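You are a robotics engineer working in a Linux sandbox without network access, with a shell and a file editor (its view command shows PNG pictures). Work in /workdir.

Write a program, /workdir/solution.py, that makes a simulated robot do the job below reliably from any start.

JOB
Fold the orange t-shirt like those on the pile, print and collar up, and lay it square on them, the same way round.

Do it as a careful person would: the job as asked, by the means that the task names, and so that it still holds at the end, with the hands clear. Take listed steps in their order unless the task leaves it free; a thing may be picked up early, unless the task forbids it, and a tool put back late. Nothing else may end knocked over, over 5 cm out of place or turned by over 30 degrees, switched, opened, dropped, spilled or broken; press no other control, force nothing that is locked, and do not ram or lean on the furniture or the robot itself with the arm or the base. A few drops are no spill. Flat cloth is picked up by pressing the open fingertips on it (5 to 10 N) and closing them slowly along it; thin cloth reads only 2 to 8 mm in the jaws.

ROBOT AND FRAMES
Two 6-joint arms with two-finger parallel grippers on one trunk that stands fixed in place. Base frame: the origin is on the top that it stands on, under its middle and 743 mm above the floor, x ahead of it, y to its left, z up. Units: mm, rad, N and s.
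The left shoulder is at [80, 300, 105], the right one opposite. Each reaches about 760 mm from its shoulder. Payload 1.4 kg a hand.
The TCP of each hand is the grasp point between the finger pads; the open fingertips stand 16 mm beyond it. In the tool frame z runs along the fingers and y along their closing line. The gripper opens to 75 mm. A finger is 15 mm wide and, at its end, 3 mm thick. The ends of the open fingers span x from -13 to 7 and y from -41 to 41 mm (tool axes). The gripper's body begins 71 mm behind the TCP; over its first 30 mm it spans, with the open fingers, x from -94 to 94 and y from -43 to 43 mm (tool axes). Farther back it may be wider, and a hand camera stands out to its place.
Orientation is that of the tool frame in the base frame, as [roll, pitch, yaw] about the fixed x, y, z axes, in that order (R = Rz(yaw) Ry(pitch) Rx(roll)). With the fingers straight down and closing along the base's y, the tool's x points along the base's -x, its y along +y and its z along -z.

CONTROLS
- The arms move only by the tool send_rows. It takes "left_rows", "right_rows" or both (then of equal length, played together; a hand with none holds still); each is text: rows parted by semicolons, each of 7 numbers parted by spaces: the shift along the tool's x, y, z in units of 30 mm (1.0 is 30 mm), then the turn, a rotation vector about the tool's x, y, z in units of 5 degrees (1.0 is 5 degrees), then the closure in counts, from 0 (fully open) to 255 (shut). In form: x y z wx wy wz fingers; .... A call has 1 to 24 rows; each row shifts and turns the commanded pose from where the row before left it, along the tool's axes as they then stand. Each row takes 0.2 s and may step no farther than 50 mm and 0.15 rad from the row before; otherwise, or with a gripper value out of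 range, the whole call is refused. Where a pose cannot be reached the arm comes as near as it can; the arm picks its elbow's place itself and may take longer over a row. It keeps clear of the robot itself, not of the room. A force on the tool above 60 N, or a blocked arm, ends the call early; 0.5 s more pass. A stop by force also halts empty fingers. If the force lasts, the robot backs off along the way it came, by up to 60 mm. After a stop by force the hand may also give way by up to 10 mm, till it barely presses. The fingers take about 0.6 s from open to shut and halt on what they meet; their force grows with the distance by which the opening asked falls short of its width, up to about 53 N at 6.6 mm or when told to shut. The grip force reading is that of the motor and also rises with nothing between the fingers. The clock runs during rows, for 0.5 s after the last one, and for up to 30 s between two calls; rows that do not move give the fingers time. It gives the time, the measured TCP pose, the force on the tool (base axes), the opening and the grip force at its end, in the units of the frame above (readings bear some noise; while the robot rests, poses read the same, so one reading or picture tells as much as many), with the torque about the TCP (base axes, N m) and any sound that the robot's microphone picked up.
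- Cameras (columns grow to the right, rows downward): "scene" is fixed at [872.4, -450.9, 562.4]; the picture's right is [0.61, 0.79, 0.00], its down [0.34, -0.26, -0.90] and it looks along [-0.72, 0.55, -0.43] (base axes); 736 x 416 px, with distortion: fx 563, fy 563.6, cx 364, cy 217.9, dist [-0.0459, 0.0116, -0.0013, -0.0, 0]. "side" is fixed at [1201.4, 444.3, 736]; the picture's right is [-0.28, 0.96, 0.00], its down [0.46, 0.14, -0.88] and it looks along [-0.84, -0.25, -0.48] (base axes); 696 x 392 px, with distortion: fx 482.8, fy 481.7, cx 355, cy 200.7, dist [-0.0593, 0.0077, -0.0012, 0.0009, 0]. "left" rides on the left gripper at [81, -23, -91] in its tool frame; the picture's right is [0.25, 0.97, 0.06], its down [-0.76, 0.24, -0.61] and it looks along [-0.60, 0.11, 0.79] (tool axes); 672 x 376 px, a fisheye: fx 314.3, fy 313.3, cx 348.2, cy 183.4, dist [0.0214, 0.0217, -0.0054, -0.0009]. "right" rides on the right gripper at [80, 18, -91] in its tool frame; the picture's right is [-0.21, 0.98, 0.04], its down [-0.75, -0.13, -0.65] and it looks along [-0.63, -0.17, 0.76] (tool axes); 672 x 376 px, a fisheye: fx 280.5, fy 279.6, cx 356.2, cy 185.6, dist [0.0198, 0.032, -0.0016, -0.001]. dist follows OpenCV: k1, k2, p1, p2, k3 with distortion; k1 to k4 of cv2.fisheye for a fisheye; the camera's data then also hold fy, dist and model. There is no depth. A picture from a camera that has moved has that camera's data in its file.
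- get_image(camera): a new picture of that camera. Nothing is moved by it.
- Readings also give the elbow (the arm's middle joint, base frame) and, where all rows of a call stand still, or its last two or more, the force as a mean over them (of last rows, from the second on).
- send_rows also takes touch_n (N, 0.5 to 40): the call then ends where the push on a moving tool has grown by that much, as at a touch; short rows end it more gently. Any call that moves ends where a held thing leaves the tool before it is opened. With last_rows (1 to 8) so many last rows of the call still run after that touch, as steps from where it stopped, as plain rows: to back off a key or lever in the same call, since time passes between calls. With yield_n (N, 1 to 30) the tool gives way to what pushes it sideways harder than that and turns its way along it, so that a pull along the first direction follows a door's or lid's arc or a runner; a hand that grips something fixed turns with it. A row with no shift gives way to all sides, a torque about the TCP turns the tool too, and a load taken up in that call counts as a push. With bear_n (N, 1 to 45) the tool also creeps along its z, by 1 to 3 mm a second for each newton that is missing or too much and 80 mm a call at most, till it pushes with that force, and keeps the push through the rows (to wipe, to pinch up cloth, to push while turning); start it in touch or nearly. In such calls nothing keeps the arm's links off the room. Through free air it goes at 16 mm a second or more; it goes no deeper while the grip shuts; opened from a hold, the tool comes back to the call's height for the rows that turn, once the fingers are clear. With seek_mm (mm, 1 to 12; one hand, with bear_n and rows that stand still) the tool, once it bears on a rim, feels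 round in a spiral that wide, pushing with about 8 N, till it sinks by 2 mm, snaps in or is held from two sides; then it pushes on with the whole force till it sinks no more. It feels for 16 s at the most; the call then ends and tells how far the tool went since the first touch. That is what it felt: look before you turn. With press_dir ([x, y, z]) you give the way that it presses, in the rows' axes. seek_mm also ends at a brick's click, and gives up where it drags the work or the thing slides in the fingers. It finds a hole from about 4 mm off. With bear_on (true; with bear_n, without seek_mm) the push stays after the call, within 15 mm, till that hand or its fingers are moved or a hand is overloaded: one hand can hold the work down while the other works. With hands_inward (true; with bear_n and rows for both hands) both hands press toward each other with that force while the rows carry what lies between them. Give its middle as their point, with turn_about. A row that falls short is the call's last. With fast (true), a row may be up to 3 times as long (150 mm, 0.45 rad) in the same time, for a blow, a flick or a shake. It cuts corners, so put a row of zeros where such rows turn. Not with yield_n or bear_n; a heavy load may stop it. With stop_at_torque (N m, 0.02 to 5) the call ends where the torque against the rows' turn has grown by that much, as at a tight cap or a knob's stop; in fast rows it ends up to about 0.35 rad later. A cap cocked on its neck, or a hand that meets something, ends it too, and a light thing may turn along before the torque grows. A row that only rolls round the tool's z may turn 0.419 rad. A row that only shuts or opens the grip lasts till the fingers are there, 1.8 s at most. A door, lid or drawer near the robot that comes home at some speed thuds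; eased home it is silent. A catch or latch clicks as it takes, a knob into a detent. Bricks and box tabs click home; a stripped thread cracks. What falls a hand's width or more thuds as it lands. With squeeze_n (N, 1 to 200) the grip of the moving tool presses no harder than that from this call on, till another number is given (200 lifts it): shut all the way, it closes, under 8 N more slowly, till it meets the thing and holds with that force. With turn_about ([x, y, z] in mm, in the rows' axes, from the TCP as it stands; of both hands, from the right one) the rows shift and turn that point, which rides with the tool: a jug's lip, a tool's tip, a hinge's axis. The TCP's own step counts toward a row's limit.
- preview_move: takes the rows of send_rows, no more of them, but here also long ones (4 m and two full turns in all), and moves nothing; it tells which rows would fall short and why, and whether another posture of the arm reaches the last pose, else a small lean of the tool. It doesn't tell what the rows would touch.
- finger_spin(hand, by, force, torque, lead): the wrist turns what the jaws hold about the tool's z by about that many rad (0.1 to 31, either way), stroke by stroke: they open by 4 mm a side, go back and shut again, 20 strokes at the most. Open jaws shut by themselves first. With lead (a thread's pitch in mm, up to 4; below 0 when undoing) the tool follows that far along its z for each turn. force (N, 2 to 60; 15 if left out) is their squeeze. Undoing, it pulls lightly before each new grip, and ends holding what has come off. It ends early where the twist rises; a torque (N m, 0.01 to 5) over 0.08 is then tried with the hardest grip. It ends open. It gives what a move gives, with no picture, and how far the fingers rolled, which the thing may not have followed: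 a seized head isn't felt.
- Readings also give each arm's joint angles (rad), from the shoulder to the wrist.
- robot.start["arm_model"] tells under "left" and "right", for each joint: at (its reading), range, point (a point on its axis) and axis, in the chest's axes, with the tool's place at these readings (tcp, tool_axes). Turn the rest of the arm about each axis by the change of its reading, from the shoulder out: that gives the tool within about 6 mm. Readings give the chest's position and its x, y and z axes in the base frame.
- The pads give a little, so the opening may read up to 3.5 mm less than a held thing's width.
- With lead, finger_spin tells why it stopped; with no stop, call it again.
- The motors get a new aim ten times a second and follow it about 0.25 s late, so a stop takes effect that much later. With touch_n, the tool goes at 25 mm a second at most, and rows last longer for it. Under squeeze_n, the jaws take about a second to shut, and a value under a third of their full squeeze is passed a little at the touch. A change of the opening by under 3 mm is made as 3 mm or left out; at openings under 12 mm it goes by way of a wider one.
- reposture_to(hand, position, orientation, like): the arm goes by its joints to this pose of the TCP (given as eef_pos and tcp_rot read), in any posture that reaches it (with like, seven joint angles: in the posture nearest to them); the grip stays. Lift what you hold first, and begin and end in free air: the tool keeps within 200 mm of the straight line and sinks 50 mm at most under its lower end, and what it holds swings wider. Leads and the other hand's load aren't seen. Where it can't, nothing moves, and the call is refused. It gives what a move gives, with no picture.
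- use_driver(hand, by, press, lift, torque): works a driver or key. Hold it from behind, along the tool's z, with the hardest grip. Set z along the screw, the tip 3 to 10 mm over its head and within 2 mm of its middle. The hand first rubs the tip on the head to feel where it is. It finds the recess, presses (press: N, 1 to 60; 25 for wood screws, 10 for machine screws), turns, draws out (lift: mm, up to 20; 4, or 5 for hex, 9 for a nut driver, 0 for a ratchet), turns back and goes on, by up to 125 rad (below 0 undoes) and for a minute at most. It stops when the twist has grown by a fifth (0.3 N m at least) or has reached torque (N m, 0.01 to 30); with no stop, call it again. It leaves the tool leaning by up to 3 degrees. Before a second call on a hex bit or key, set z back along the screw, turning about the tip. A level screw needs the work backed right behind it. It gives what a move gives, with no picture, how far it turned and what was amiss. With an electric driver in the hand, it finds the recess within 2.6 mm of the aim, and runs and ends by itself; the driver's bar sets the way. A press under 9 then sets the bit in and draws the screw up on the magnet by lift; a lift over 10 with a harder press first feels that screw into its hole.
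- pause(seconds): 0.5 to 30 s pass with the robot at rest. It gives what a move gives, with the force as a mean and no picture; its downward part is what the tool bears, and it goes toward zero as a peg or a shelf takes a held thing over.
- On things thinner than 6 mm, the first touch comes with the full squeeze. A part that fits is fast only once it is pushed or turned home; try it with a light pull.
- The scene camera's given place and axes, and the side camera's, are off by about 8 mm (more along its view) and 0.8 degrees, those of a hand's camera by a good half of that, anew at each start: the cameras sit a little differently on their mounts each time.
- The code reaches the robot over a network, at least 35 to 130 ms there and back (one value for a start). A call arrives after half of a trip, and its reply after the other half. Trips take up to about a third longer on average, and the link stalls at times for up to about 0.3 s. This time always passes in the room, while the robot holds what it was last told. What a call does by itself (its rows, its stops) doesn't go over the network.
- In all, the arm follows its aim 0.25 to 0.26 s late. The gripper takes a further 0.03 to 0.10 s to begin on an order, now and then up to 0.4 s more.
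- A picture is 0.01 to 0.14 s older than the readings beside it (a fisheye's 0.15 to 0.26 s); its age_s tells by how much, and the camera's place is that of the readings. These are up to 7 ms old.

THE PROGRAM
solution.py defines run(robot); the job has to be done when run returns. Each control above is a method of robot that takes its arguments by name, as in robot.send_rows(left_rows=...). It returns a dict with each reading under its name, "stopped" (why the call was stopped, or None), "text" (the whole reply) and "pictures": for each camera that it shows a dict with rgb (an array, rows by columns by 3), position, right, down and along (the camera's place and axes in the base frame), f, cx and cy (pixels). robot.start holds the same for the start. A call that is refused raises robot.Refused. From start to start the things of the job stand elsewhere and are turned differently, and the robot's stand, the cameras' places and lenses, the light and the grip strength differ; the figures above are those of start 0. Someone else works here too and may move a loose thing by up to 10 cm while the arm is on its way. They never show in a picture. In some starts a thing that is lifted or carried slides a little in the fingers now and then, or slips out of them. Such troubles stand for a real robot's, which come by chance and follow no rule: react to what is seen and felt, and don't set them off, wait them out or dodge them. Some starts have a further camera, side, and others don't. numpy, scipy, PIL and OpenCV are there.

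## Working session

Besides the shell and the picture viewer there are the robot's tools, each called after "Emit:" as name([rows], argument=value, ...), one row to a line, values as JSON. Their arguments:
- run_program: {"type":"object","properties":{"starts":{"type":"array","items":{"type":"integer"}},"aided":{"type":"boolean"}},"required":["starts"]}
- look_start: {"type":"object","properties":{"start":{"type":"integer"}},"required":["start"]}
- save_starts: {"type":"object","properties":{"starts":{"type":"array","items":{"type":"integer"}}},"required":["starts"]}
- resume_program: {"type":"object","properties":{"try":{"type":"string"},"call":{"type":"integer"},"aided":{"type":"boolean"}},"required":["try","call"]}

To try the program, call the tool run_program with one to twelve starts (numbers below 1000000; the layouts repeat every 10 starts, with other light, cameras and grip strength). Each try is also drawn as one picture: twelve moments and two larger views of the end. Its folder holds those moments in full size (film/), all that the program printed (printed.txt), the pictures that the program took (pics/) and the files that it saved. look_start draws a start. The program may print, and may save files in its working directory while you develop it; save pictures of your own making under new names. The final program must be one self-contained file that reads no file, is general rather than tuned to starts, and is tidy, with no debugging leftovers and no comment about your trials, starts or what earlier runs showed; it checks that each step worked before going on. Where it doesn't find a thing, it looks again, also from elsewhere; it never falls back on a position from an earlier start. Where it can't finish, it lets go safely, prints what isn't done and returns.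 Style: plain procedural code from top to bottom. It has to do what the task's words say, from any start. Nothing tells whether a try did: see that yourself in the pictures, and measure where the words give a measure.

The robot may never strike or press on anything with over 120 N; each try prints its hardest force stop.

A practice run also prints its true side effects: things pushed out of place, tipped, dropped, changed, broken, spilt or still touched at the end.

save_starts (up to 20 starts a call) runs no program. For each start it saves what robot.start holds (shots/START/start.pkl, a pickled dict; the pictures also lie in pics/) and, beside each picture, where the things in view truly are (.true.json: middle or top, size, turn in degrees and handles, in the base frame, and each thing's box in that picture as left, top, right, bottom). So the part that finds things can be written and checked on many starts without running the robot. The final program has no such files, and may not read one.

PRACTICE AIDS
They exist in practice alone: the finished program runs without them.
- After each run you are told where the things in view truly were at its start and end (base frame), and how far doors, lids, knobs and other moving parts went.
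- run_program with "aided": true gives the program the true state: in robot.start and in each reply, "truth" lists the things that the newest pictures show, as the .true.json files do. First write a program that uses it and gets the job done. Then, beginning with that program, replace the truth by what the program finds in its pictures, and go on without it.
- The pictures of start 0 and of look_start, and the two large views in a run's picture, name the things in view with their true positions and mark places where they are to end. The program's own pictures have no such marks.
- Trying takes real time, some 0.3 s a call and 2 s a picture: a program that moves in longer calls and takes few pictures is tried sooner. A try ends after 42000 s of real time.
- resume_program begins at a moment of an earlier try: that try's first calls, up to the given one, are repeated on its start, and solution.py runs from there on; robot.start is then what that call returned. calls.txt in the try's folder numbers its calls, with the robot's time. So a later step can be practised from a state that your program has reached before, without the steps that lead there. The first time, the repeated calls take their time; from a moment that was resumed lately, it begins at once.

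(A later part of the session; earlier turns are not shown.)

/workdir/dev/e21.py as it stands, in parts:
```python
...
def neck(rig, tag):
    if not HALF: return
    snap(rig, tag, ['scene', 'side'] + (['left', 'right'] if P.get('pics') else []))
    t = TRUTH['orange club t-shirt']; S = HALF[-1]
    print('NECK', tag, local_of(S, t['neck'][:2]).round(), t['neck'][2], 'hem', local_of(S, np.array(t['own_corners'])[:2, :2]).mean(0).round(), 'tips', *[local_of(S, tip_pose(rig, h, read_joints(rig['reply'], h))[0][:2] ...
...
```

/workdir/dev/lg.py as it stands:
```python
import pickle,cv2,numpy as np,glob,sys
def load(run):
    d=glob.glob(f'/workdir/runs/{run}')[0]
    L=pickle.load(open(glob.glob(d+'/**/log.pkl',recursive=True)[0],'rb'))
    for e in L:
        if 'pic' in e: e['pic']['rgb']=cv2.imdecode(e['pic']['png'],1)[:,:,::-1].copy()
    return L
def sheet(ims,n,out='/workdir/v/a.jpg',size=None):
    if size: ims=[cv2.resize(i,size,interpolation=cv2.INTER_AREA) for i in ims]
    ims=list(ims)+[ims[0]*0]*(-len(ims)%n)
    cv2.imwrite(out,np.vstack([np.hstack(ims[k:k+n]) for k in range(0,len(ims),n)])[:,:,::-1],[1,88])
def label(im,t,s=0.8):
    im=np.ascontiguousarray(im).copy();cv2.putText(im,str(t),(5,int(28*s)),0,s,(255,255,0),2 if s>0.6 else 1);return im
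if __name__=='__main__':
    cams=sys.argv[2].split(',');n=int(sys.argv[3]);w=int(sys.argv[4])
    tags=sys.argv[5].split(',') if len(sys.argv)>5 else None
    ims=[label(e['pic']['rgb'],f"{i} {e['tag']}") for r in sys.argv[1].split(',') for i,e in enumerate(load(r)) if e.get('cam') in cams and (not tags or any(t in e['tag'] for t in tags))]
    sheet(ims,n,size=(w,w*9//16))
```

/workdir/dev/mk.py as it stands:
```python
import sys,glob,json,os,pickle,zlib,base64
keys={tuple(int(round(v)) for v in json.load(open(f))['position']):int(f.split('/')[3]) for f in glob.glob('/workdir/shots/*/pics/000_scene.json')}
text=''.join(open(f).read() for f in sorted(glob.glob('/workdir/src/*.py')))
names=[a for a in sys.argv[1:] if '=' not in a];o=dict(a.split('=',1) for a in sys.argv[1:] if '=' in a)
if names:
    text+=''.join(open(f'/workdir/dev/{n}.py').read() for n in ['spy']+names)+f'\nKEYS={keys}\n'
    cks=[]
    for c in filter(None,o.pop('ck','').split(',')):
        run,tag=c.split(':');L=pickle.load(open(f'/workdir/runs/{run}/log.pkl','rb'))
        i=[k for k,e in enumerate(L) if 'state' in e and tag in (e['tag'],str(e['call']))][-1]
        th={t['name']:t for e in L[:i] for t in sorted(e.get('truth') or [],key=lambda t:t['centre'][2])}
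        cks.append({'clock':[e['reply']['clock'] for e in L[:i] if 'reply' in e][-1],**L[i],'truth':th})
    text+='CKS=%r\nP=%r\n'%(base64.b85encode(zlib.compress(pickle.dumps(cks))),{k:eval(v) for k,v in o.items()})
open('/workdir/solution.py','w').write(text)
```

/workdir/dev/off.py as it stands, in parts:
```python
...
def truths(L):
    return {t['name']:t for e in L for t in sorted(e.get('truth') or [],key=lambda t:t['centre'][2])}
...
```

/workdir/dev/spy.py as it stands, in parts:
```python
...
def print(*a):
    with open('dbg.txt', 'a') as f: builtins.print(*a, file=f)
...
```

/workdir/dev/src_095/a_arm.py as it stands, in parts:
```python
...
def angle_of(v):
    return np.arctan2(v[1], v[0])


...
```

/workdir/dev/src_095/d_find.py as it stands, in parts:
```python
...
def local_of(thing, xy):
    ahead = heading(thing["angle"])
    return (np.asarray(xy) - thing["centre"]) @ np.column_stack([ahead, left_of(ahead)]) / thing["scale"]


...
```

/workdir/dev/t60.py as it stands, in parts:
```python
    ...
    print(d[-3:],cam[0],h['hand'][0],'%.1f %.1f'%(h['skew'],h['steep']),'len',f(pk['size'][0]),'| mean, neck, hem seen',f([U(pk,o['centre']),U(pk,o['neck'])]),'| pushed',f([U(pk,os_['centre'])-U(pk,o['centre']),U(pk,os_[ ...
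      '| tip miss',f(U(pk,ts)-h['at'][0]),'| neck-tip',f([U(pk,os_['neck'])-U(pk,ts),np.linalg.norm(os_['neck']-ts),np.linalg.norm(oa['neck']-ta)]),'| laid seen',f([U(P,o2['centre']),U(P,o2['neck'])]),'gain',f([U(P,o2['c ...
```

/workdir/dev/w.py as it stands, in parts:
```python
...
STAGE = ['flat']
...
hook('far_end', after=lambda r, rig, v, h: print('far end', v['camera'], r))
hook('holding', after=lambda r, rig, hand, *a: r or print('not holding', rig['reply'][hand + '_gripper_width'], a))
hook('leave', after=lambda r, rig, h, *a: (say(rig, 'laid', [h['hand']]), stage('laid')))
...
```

Emit:
run_program(starts=[220,221,222,223,224,225,226,227,228,229,230,239])

```text
start 220: the program ran to its end; ended at 607 s after 476 calls; force stops 0; side effects: none; picture: runs/095_start220/film.png
truly, at the start (base frame, mm): orange club t-shirt middle [310.0, 100.0, 0.0], its own corners (two of the hem, then the upper outer ends) [[530.0, -12.0, -1.0], [263.0, -149.0, -1.0], [224.0, 72.0, 16.0], [459.0, 297.0, -1.0]], the middle of its top edge [219.0, 258.0, -1.0], 96% lying open; shirt basket middle [515.0, 448.0, 29.0], turned 28.0 degrees; folded club t-shirt middle [667.0, 202.0, 38.0]; folded club t-shirt middle [663.0, 204.0, 18.0]; shirt board middle [664.0, 204.0, 3.0], turned 13.0 degrees
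truly, at the end (base frame, mm): orange club t-shirt middle [668.0, 192.0, 63.0], its own corners (two of the hem, then the upper outer ends) [[636.0, 285.0, 58.0], [683.0, 286.0, 70.0], [623.0, 206.0, 74.0], [619.0, 170.0, 58.0]], the middle of its top edge [661.0, 276.0, 65.0], 23% lying open; shirt basket middle [515.0, 448.0, 29.0], turned 28.0 degrees; folded club t-shirt middle [667.0, 202.0, 37.0]; folded club t-shirt middle [663.0, 204.0, 18.0]; shirt board middle [664.0, 204.0, 3.0], turned 13.0 degrees
The shirt is folded and lies on the pile.

start 221: the program ran to its end; ended at 496 s after 356 calls; force stops 0; side effects: none; picture: runs/095_start221/film.png
truly, at the start (base frame, mm): orange club t-shirt middle [317.0, 246.0, -3.0], its own corners (two of the hem, then the upper outer ends) [[100.0, 114.0, -4.0], [126.0, 414.0, -3.0], [438.0, 466.0, -2.0], [398.0, 7.0, -2.0]], the middle of its top edge [497.0, 230.0, -4.0], 100% lying open; folded club t-shirt middle [428.0, 577.0, 35.0]; folded club t-shirt middle [425.0, 574.0, 16.0]; shirt board middle [425.0, 575.0, 0.0], turned 84.0 degrees; shirt basket middle [119.0, 616.0, 27.0], turned 87.0 degrees
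truly, at the end (base frame, mm): orange club t-shirt middle [441.0, 571.0, 59.0], its own corners (two of the hem, then the upper outer ends) [[352.0, 566.0, 71.0], [358.0, 588.0, 61.0], [425.0, 533.0, 66.0], [411.0, 581.0, 51.0]], the middle of its top edge [347.0, 584.0, 66.0], 24% lying open; folded club t-shirt middle [428.0, 577.0, 35.0]; folded club t-shirt middle [425.0, 574.0, 16.0]; shirt board middle [425.0, 575.0, 0.0], turned 84.0 degrees
The shirt is folded and lies on the pile.

start 222: the program ran to its end; ended at 576 s after 415 calls; force stops 0; side effects: none; picture: runs/095_start222/film.png
truly, at the start (base frame, mm): orange club t-shirt middle [296.0, 81.0, -7.0], its own corners (two of the hem, then the upper outer ends) [[44.0, 112.0, -8.0], [250.0, 331.0, -8.0], [525.0, 177.0, 5.0], [211.0, -155.0, -6.0]], the middle of its top edge [427.0, -42.0, -8.0], 100% lying open; shirt basket middle [399.0, 475.0, 23.0], turned 19.0 degrees; folded club t-shirt middle [609.0, 242.0, 32.0]; folded club t-shirt middle [605.0, 241.0, 12.0]; shirt board middle [605.0, 242.0, -3.0], turned 58.0 degrees
truly, at the end (base frame, mm): orange club t-shirt middle [617.0, 230.0, 55.0], its own corners (two of the hem, then the upper outer ends) [[548.0, 275.0, 64.0], [555.0, 293.0, 57.0], [604.0, 207.0, 60.0], [579.0, 193.0, 58.0]], the middle of its top edge [541.0, 287.0, 62.0], 24% lying open; folded club t-shirt middle [609.0, 242.0, 31.0]; shirt basket middle [399.0, 475.0, 23.0], turned 19.0 degrees; folded club t-shirt middle [605.0, 241.0, 12.0]; shirt board middle [605.0, 242.0, -3.0], turned 58.0 degrees
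The shirt is folded and lies on the pile.

start 223: the program ran to its end; ended at 475 s after 352 calls; force stops 0; side effects: none; picture: runs/095_start223/film.png
truly, at the start (base frame, mm): orange club t-shirt middle [316.0, 165.0, -7.0], its own corners (two of the hem, then the upper outer ends) [[563.0, 224.0, -8.0], [426.0, 4.0, -8.0], [135.0, -10.0, -8.0], [311.0, 415.0, -7.0]], the middle of its top edge [149.0, 233.0, -8.0], 100% lying open; folded club t-shirt middle [602.0, 398.0, 31.0]; folded club t-shirt middle [598.0, 396.0, 12.0]; shirt board middle [598.0, 397.0, -4.0], turned 75.0 degrees; shirt basket middle [360.0, 562.0, 23.0], turned 59.0 degrees
truly, at the end (base frame, mm): orange club t-shirt middle [610.0, 394.0, 55.0], its own corners (two of the hem, then the upper outer ends) [[509.0, 401.0, 61.0], [554.0, 449.0, 59.0], [573.0, 367.0, 49.0], [607.0, 446.0, 62.0]], the middle of its top edge [521.0, 414.0, 64.0], 25% lying open; folded club t-shirt middle [602.0, 398.0, 31.0]; folded club t-shirt middle [598.0, 396.0, 12.0]; shirt board middle [598.0, 397.0, -4.0], turned 75.0 degrees; shirt basket middle [360.0, 562.0, 23.0], turned 59.0 degrees
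The shirt is folded and lies on the pile.

start 224: the program ran to its end; ended at 458 s after 352 calls; force stops 0; side effects: none; picture: runs/095_start224/film.png
truly, at the start (base frame, mm): orange club t-shirt middle [327.0, -59.0, -1.0], its own corners (two of the hem, then the upper outer ends) [[504.0, -242.0, -1.0], [205.0, -282.0, -1.0], [86.0, 11.0, 0.0], [542.0, 72.0, 0.0]], the middle of its top edge [304.0, 120.0, -1.0], 100% lying open; shirt basket middle [671.0, 164.0, 30.0], turned 9.0 degrees; folded club t-shirt middle [671.0, -139.0, 38.0]; folded club t-shirt middle [666.0, -138.0, 19.0]; shirt board middle [667.0, -137.0, 3.0], turned 31.0 degrees
truly, at the end (base frame, mm): orange club t-shirt middle [679.0, -144.0, 61.0], its own corners (two of the hem, then the upper outer ends) [[614.0, -79.0, 65.0], [669.0, -49.0, 63.0], [706.0, -122.0, 63.0], [713.0, -108.0, 73.0]], the middle of its top edge [631.0, -61.0, 61.0], 26% lying open; folded club t-shirt middle [669.0, -139.0, 37.0]; folded club t-shirt middle [665.0, -138.0, 18.0]; shirt board middle [667.0, -137.0, 3.0], turned 31.0 degrees; shirt basket middle [671.0, 164.0, 30.0], turned 9.0 degrees
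The shirt is folded and lies on the pile.

start 225: the program ran to its end; ended at 539 s after 405 calls; force stops 0; side effects: none; picture: runs/095_start225/film.png
truly, at the start (base frame, mm): orange club t-shirt middle [316.0, 153.0, -3.0], its own corners (two of the hem, then the upper outer ends) [[72.0, 101.0, -4.0], [193.0, 377.0, -4.0], [429.0, 189.0, 15.0], [323.0, -92.0, -4.0]], the middle of its top edge [484.0, 89.0, -4.0], 99% lying open; folded club t-shirt middle [502.0, 456.0, 35.0]; folded club t-shirt middle [499.0, 453.0, 15.0]; shirt board middle [499.0, 454.0, 0.0], turned 83.0 degrees; shirt basket middle [249.0, 554.0, 26.0], turned 78.0 degrees
truly, at the end (base frame, mm): orange club t-shirt middle [502.0, 454.0, 58.0], its own corners (two of the hem, then the upper outer ends) [[414.0, 451.0, 60.0], [418.0, 489.0, 62.0], [469.0, 406.0, 60.0], [481.0, 505.0, 57.0]], the middle of its top edge [409.0, 478.0, 62.0], 26% lying open; folded club t-shirt middle [502.0, 456.0, 34.0]; folded club t-shirt middle [499.0, 453.0, 15.0]; shirt board middle [499.0, 454.0, 0.0], turned 83.0 degrees; shirt basket middle [249.0, 554.0, 26.0], turned 78.0 degrees
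The shirt is folded and lies on the pile.

start 226: the program ran to its end; ended at 634 s after 499 calls; force stops 0; side effects: none; picture: runs/095_start226/film.png
truly, at the start (base frame, mm): orange club t-shirt middle [317.0, -236.0, -3.0], its own corners (two of the hem, then the upper outer ends) [[321.0, -490.0, -4.0], [207.0, -314.0, 22.0], [181.0, -23.0, -3.0], [561.0, -283.0, -3.0]], the middle of its top edge [416.0, -88.0, -4.0], 100% lying open; folded club t-shirt middle [565.0, -538.0, 35.0]; folded club t-shirt middle [564.0, -534.0, 16.0]; shirt board middle [565.0, -534.0, 0.0], turned -32.0 degrees; shirt basket middle [741.0, -307.0, 27.0], turned -36.0 degrees
truly, at the end (base frame, mm): orange club t-shirt middle [564.0, -550.0, 58.0], its own corners (two of the hem, then the upper outer ends) [[596.0, -460.0, 67.0], [639.0, -480.0, 76.0], [540.0, -511.0, 58.0], [612.0, -552.0, 64.0]], the middle of its top edge [611.0, -475.0, 71.0], 26% lying open; folded club t-shirt middle [565.0, -538.0, 34.0]; folded club t-shirt middle [564.0, -534.0, 15.0]; shirt board middle [565.0, -534.0, 0.0], turned -32.0 degrees; shirt basket middle [741.0, -307.0, 27.0], turned -36.0 degrees
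The shirt is folded and lies on the pile.

start 227: the program ran to its end; ended at 471 s after 378 calls; force stops 0; side effects: none; picture: runs/095_start227/film.png
truly, at the start (base frame, mm): orange club t-shirt middle [320.0, -131.0, -6.0], its own corners (two of the hem, then the upper outer ends) [[463.0, -337.0, 1.0], [166.0, -333.0, -7.0], [92.0, -26.0, -6.0], [551.0, -35.0, -5.0]], the middle of its top edge [323.0, 49.0, -7.0], 100% lying open; folded club t-shirt middle [581.0, -291.0, 32.0]; folded club t-shirt middle [578.0, -287.0, 13.0]; shirt board middle [580.0, -287.0, -3.0], turned -14.0 degrees; shirt basket middle [711.0, -37.0, 24.0], turned -10.0 degrees
truly, at the end (base frame, mm): orange club t-shirt middle [587.0, -304.0, 54.0], its own corners (two of the hem, then the upper outer ends) [[587.0, -222.0, 58.0], [621.0, -226.0, 62.0], [553.0, -254.0, 53.0], [640.0, -297.0, 65.0]], the middle of its top edge [614.0, -211.0, 58.0], 26% lying open; folded club t-shirt middle [581.0, -290.0, 32.0]; folded club t-shirt middle [578.0, -287.0, 13.0]; shirt board middle [580.0, -287.0, -3.0], turned -14.0 degrees; shirt basket middle [711.0, -37.0, 24.0], turned -10.0 degrees
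The shirt is folded and lies on the pile.

start 228: the program ran to its end; ended at 430 s after 325 calls; force stops 0; side effects: none; picture: runs/095_start228/film.png
truly, at the start (base frame, mm): orange club t-shirt middle [321.0, 184.0, -6.0], its own corners (two of the hem, then the upper outer ends) [[575.0, 197.0, -6.0], [409.0, -55.0, -6.0], [109.0, 47.0, -5.0], [363.0, 432.0, -5.0]], the middle of its top edge [170.0, 283.0, -6.0], 100% lying open; folded club t-shirt middle [587.0, 413.0, 33.0]; folded club t-shirt middle [583.0, 410.0, 14.0]; shirt board middle [583.0, 411.0, -2.0], turned 81.0 degrees; shirt basket middle [332.0, 605.0, 25.0], turned 64.0 degrees
truly, at the end (base frame, mm): orange club t-shirt middle [586.0, 411.0, 56.0], its own corners (two of the hem, then the upper outer ends) [[495.0, 407.0, 69.0], [502.0, 437.0, 63.0], [554.0, 368.0, 53.0], [576.0, 463.0, 60.0]], the middle of its top edge [495.0, 422.0, 68.0], 25% lying open; folded club t-shirt middle [586.0, 413.0, 33.0]; folded club t-shirt middle [583.0, 410.0, 13.0]; shirt board middle [583.0, 411.0, -2.0], turned 81.0 degrees; shirt basket middle [332.0, 605.0, 25.0], turned 64.0 degrees
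The shirt is folded and lies on the pile.

start 229: the program ran to its end; ended at 451 s after 332 calls; force stops 0; side effects: none; picture: runs/095_start229/film.png
truly, at the start (base frame, mm): orange club t-shirt middle [322.0, 261.0, -6.0], its own corners (two of the hem, then the upper outer ends) [[565.0, 330.0, -7.0], [459.0, 48.0, -7.0], [166.0, 125.0, -8.0], [304.0, 510.0, -7.0]], the middle of its top edge [153.0, 321.0, -7.0], 100% lying open; folded club t-shirt middle [519.0, 613.0, 32.0]; folded club t-shirt middle [516.0, 610.0, 12.0]; shirt board middle [516.0, 611.0, -3.0], turned 85.0 degrees; shirt basket middle [219.0, 672.0, 23.0], turned 81.0 degrees
truly, at the end (base frame, mm): orange club t-shirt middle [526.0, 614.0, 55.0], its own corners (two of the hem, then the upper outer ends) [[435.0, 613.0, 62.0], [437.0, 643.0, 60.0], [499.0, 582.0, 49.0], [520.0, 666.0, 57.0]], the middle of its top edge [433.0, 627.0, 63.0], 25% lying open; folded club t-shirt middle [516.0, 612.0, 31.0]; folded club t-shirt middle [513.0, 609.0, 12.0]; shirt board middle [516.0, 611.0, -3.0], turned 85.0 degrees
The shirt is folded and lies on the pile.

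start 230: the program ran to its end; ended at 585 s after 428 calls; force stops 0; side effects: none; picture: runs/095_start230/film.png
truly, at the start (base frame, mm): orange club t-shirt middle [310.0, 100.0, 0.0], its own corners (two of the hem, then the upper outer ends) [[530.0, -12.0, -1.0], [263.0, -149.0, -1.0], [224.0, 72.0, 16.0], [459.0, 297.0, -1.0]], the middle of its top edge [219.0, 258.0, -1.0], 96% lying open; shirt basket middle [515.0, 448.0, 29.0], turned 28.0 degrees; folded club t-shirt middle [667.0, 202.0, 38.0]; folded club t-shirt middle [663.0, 204.0, 18.0]; shirt board middle [664.0, 204.0, 3.0], turned 13.0 degrees
truly, at the end (base frame, mm): orange club t-shirt middle [668.0, 191.0, 61.0], its own corners (two of the hem, then the upper outer ends) [[627.0, 280.0, 61.0], [677.0, 282.0, 68.0], [631.0, 207.0, 71.0], [633.0, 212.0, 55.0]], the middle of its top edge [652.0, 280.0, 63.0], 26% lying open; shirt basket middle [515.0, 448.0, 29.0], turned 28.0 degrees; folded club t-shirt middle [667.0, 202.0, 37.0]; folded club t-shirt middle [663.0, 204.0, 18.0]; shirt board middle [664.0, 204.0, 3.0], turned 13.0 degrees
The shirt is folded and lies on the pile.

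start 239: the program ran to its end; ended at 488 s after 355 calls; force stops 0; side effects: none; picture: runs/095_start239/film.png
truly, at the start (base frame, mm): orange club t-shirt middle [322.0, 261.0, -6.0], its own corners (two of the hem, then the upper outer ends) [[565.0, 330.0, -7.0], [459.0, 48.0, -7.0], [166.0, 125.0, -8.0], [304.0, 510.0, -7.0]], the middle of its top edge [153.0, 321.0, -7.0], 100% lying open; folded club t-shirt middle [519.0, 613.0, 32.0]; folded club t-shirt middle [516.0, 610.0, 12.0]; shirt board middle [516.0, 611.0, -3.0], turned 85.0 degrees; shirt basket middle [219.0, 672.0, 23.0], turned 81.0 degrees
truly, at the end (base frame, mm): orange club t-shirt middle [519.0, 618.0, 57.0], its own corners (two of the hem, then the upper outer ends) [[434.0, 612.0, 65.0], [445.0, 646.0, 64.0], [483.0, 593.0, 54.0], [500.0, 673.0, 60.0]], the middle of its top edge [421.0, 624.0, 65.0], 25% lying open; folded club t-shirt middle [518.0, 612.0, 31.0]; folded club t-shirt middle [516.0, 610.0, 12.0]; shirt board middle [516.0, 611.0, -3.0], turned 85.0 degrees
The shirt is folded and lies on the pile.
```

```bash
cd /workdir/dev; cat > uv.py <<'EOF'
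import sys,numpy as np
yaw=[13,84,58,75,31,83,-32,-14,81,85]
for l in sys.stdin:
    s,x,y,nx,ny,px,py=map(int,l.split());a=np.radians(yaw[s%10]+90);R=np.array([[np.cos(a),np.sin(a)],[-np.sin(a),np.cos(a)]])
    print(s,'middle',(R@[x-px,y-py]).round(),'neck',(R@[nx-px,ny-py]).round())
EOF
python uv.py <<'EOF'
220 668 192 661 276 667 202
221 441 571 347 584 428 577
222 617 230 541 287 609 242
223 610 394 521 414 602 398
224 679 -144 631 -61 669 -139
225 502 454 409 478 502 456
226 564 -550 611 -475 565 -538
227 587 -304 614 -211 581 -290
228 586 411 495 422 586 413
229 526 614 433 627 516 612
230 668 191 652 280 667 202
239 519 618 421 624 518 612
EOF
cat fin.py; python fin.py 095 220,221,222,223,224,225,226,227,228,229,230,239 -3 500 3
```

```text
220 middle [-10.   1.] neck [ 73. -11.]
221 middle [-14.   5.] neck [81.  2.]
222 middle [-13.   6.] neck [82. -2.]
223 middle [-9.  2.] neck [82.  6.]
224 middle [-9. -6.] neck [86. -8.]
225 middle [-0.  2.] neck [ 95. -11.]
226 middle [-11.  -6.] neck [78. -6.]
227 middle [-12.  -9.] neck [ 85. -13.]
228 middle [-0.  2.] neck [91.  5.]
229 middle [-10.  -3.] neck [84. -8.]
230 middle [-11.   2.] neck [79. -3.]
239 middle [-0. -6.] neck [98. -4.]
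import sys,glob,cv2,numpy as np
# fin.py RUN starts n [width]: the last n hand pictures of clean runs
run,starts,n=sys.argv[1],sys.argv[2].split(','),[int(k) for k in sys.argv[3].split(',')];w=int(sys.argv[4]) if len(sys.argv)>4 else 672
cols=int(sys.argv[5]) if len(sys.argv)>5 else len(n)
ims=[]
for s in starts:
    f=sorted(glob.glob(f'/workdir/runs/{run}_start{s}/pics/*.png'))
    for k in n:
        im=cv2.imread(f[k]);im=cv2.resize(im,(w,w*376//672),interpolation=cv2.INTER_AREA if w<672 else cv2.INTER_CUBIC);cv2.putText(im,s+' '+f[k].split('/')[-1],(3,16),0,0.55,(0,255,255),1);ims.append(im)
while len(ims)%cols: ims.append(ims[0]*0)
cv2.imwrite('/workdir/v/a.jpg',np.vstack([np.hstack(ims[i:i+cols]) for i in range(0,len(ims),cols)]),[1,88])
```

View /workdir/v/a.jpg

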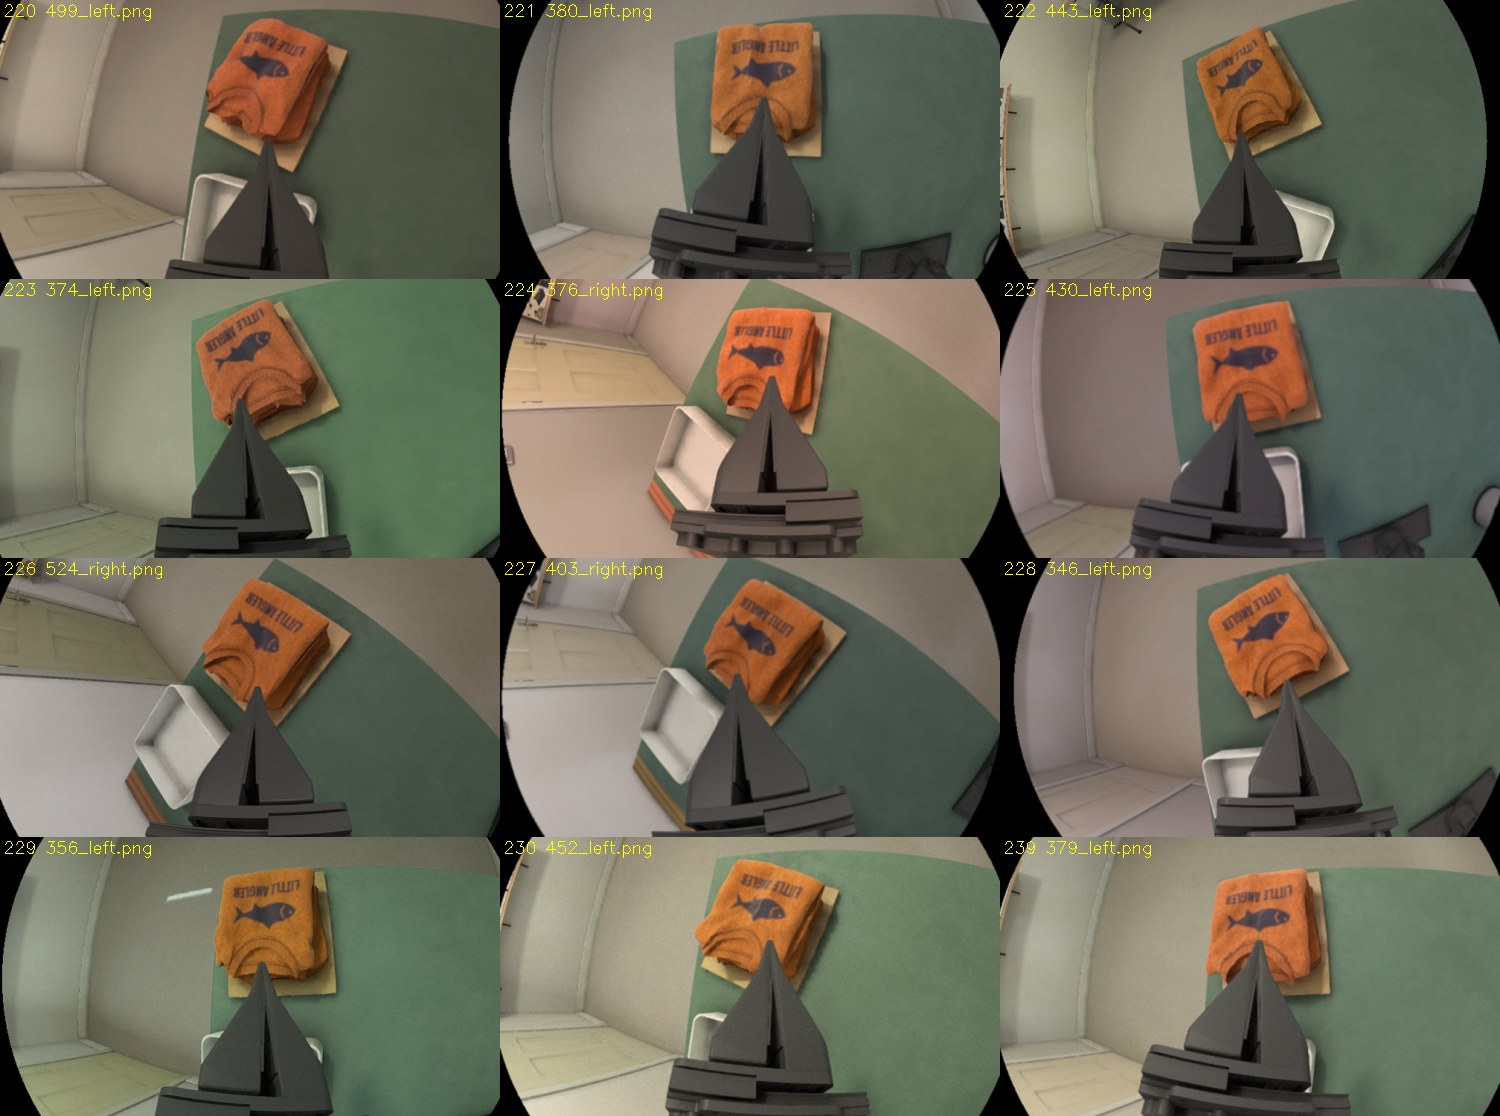

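```bash
cd /workdir/dev; cat > crop.py <<'EOF'
import sys,glob,cv2,numpy as np
from scipy import ndimage
run,starts,n,cols=sys.argv[1],sys.argv[2].split(','),[int(k) for k in sys.argv[3].split(',')],int(sys.argv[4]);ims=[];w=int(sys.argv[5])
for s in starts:
    f=sorted(glob.glob(f'/workdir/runs/{run}_start{s}/pics/*.png'))
    for k in n:
        im=cv2.imread(f[k]);l=np.log(im+8.);m=ndimage.binary_fill_holes((l[...,2]-l[...,1]>.42)&(l[...,1]-l[...,0]>.2));d=ndimage.distance_transform_edt(m)
        y,x=np.argwhere(d>.7*d.max()).mean(0);c=cv2.resize(cv2.getRectSubPix(im,(220,220),(float(x),float(y))),(w,w),interpolation=cv2.INTER_CUBIC);cv2.putText(c,s,(3,16),0,0.55,(0,255,255),1);ims.append(c)
while len(ims)%cols: ims.append(ims[0]*0)
cv2.imwrite('/workdir/v/a.jpg',np.vstack([np.hstack(ims[i:i+cols]) for i in range(0,len(ims),cols)]),[1,88])
EOF
python crop.py 095 220,230,227 -4,-3,-2,-1 4 360
```

```text
(no output)
```

View /workdir/v/a.jpg

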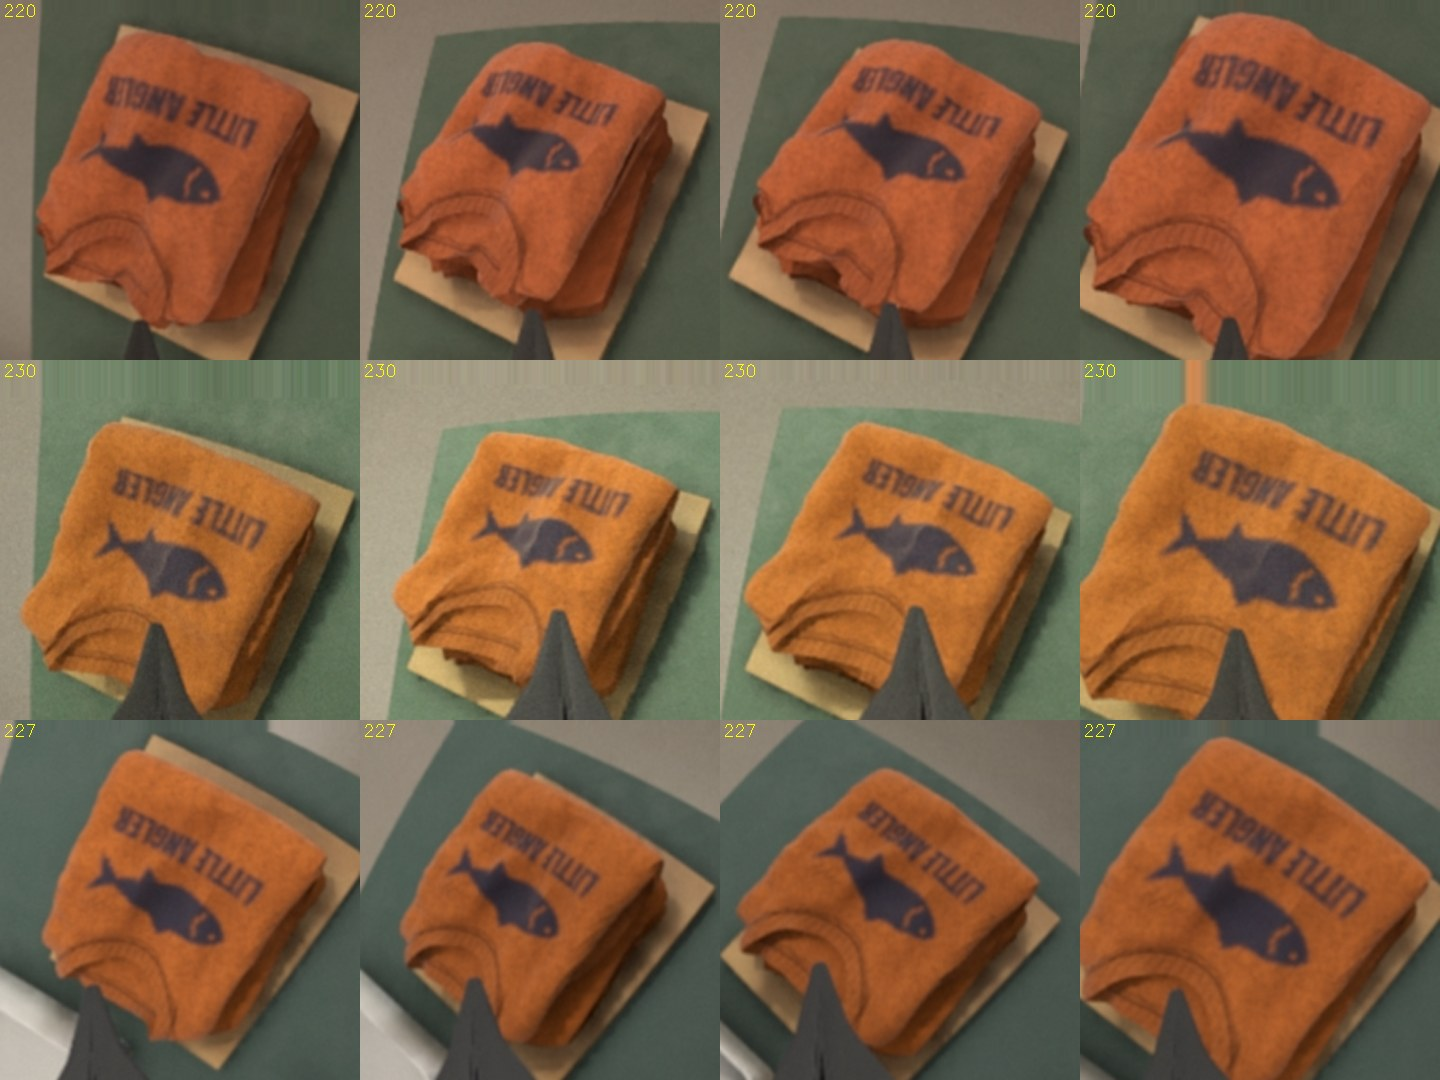

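```bash
cd /workdir/dev; python - <<'EOF'
import glob,re,numpy as np
R=[]
for d in sorted((g for r in ('08[0-7]','092','094') for g in glob.glob(f'/workdir/runs/{r}_*')),key=lambda s:s[-1]):
    try: t=open(d+'/dbg.txt').read().replace('np.float64','')
    except: continue
    h=re.findall(r"^hold \{'hand': '(\w+)', 'flip': ([\d.]+), 'skew': \(([-\d.e]+)\), 'steep': ([\d.]+)",t,re.M);m=re.findall(r'TRUE (?:end )?mean (-?\d+) (-?\d+) \| neck (-?\d+) (-?\d+) \| corners (.*?) \| turn (-?\d+)',t)
    if h and m and abs(int(m[-1][0]))<60: R.append((int(d[-1]),h[-1][0][0],round(float(h[-1][2]),1),float(h[-1][3]),int(m[-1][1]),int(m[-1][3]),int(m[-1][5])))
for k in range(10): print(k,' | '.join('%s sk%.1f st%.2f v%d nv%d t%d'%r[1:] for r in R if r[0]==k))
EOF
```

```text
0 l sk0.6 st0.30 v2 nv-5 t-8
1 l sk0.1 st0.30 v7 nv2 t-1 | l sk0.0 st0.30 v6 nv2 t-2
2 l sk0.1 st0.30 v0 nv-10 t-4 | l sk0.1 st0.30 v1 nv-3 t-2
3 l sk0.1 st0.30 v7 nv-1 t-6 | l sk0.1 st0.30 v3 nv1 t-3
4 r sk0.8 st0.30 v-1 nv3 t0 | r sk0.8 st0.30 v-3 nv-4 t-3 | r sk0.7 st0.15 v-7 nv-6 t-3
5 l sk0.0 st0.45 v7 nv-6 t-5 | l sk-0.1 st0.45 v5 nv4 t0
6 r sk0.7 st0.45 v-2 nv-13 t0 | r sk0.7 st0.45 v0 nv-11 t-1
7 r sk0.7 st0.45 v-7 nv0 t4 | r sk0.7 st0.65 v3 nv3 t-2
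8 l sk0.0 st0.30 v1 nv-5 t-5 | l sk0.1 st0.30 v-2 nv-7 t-5
9 l sk0.2 st0.30 v-2 nv-11 t-7 | l sk0.2 st0.30 v-5 nv-10 t-2 | l sk0.2 st0.30 v3 nv3 t-1 | l sk0.2 st0.30 v-3 nv-7 t-4
```

```bash
cd /workdir/dev; cat > t77.py <<'EOF'
from off import *
R=[]
for d in sorted((g for r in sys.argv[1:] for g in glob.glob(f'/workdir/runs/{r}_*')),key=lambda s:s[-1]):
    try: t=open(d+'/dbg.txt').read().replace('np.float64','');L=load(d.split('/')[-1])
    except Exception: continue
    h=re.findall(r"^hold \{'hand': '(\w+)', 'flip': ([\d.]+), 'skew': \(([-\d.e]+)\), 'steep': ([\d.]+)",t,re.M)
    if not h or 'laid seen' not in t: continue
    T=truths(L);a=np.radians(T['shirt board']['yaw']+90);F={'centre':np.array(T['folded club t-shirt']['centre'][:2]),'angle':a,'scale':1};o=T['orange club t-shirt']
    c=local_of(F,np.array(o['corners'])[:,:2]);q=c[np.argsort(np.arctan2(*(c-c.mean(0)).T[::-1]))];m=local_of(F,o['centre'][:2]);n=local_of(F,o['neck'][:2])
    if abs(m[0])<60: R.append((int(d[-1]),h[-1][0][0],float(h[-1][2]),m[1],np.degrees(angle_of(n-m)),np.degrees(angle_of(q[1]+q[2]-q[0]-q[3])),np.degrees(angle_of(q[3]-q[0]))-90))
for k in range(10): print(k,' | '.join('%s%.1f v%d n%d t%d f%d'%r[1:] for r in R if r[0]==k))
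for hand in 'lr':
    A=np.array([r[2:] for r in R if r[1]==hand]);print(hand,len(A),A.mean(0),A.std(0))
print(T['orange club t-shirt'].keys(),T['orange club t-shirt'].get('size'),T['folded club t-shirt'].get('size'))
EOF
python t77.py 087 092 094
```

```text
0 l0.7 v0 n6 t4 f2 | l0.6 v2 n-4 t-8 f-6
1 l0.0 v5 n0 t0 f0 | l0.1 v6 n-2 t0 f-1 | l0.0 v5 n-2 t-1 f-1
2 l0.1 v3 n-4 t-5 f-5 | l0.1 v0 n-6 t-3 f-4 | l0.1 v0 n-2 t-1 f0
3 l0.1 v0 n-4 t-2 f-4 | l0.1 v2 n2 t-2 f-1 | l0.1 v6 n-5 t-5 f-4 | l0.1 v2 n0 t-3 f-2
4 r0.7 v-4 n-3 t-3 f0 | r0.8 v0 n2 t0 f-1 | r0.8 v-3 n0 t-3 f0 | r0.7 v-6 n0 t-3 f0
5 l0.0 v3 n-1 t1 f-2 | l0.0 v6 n-8 t-5 f-4 | l-0.1 v4 n0 t0 f-2
6 r0.7 v-2 n-5 t1 f2 | r0.7 v-2 n-6 t0 f2 | r0.7 v0 n-6 t-1 f-1
7 r0.7 v-3 n3 t0 f1 | r0.8 v1 n1 t0 f0 | r0.7 v-7 n4 t4 f6 | r0.7 v3 n0 t-2 f2
8 l0.1 v0 n-5 t-7 f-4 | l0.0 v1 n-3 t-4 f0 | l0.1 v-1 n-3 t-4 f-4
9 l0.2 v-1 n-1 t-1 f0 | l0.2 v-2 n-5 t-7 f-4 | l0.2 v-4 n-3 t-1 f0 | l0.2 v2 n0 t-1 f-2 | l0.2 v-2 n-3 t-3 f-1
l 23 [ 0.14  1.84 -2.62 -2.99 -2.55] [0.18 3.19 3.06 2.88 2.14]
r 11 [ 0.73 -2.3  -1.   -0.69  1.01] [0.04 3.13 3.71 2.31 2.2 ]
dict_keys(['name', 'centre', 'corners', 'top_z', 'own_corners', 'lies_open', 'neck']) None None
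```

```bash
cd /workdir/dev; python - <<'EOF'
s=open('w.py').read()
s=s.replace("r or print('not holding'","r or STAGE[0] == 'laid' or print('not holding'")
open('w.py','w').write(s)
EOF
cat > S.sh <<'EOF'
for d in /workdir/runs/$1_*; do echo "$(basename $d | cut -c10-) $(grep -m1 ^variant $d/dbg.txt | cut -c18-) w$(grep -A1 -E '== (scooped|above)' $d/dbg.txt | grep -o ' w .*' | tr -d '\nw') slides $(grep -c '^slide' $d/dbg.txt) mincov $(grep -o 'covered .*' $d/dbg.txt | cut -c9- | sort -n | head -1) $(grep -E '^far end' $d/dbg.txt | sed 's/far end \(.\)[a-z]*/\1/;s/\.0//' | tr '\n' ' ')"; grep -E 'TRUE held' $d/dbg.txt | sed 's/TRUE held, //;s/ | neck.*//' | tr '\n' ';'; grep -E 'TRUE end|NOTE|Error|Not done|not holding|False' $d/dbg.txt | sed 's/ | board.*//;s/out of reach, approached as far as the arm can//' | cut -c1-130; done
EOF
printf "ahead=0\nahead=0\nahead=-20\nahead=0\nahead=0\nahead=-20\nahead=0\nahead=18\nahead=0\nahead=-20\nahead=0\nahead=0\n" > queue.txt; python mk.py w e9
```

```text
(no output)
```

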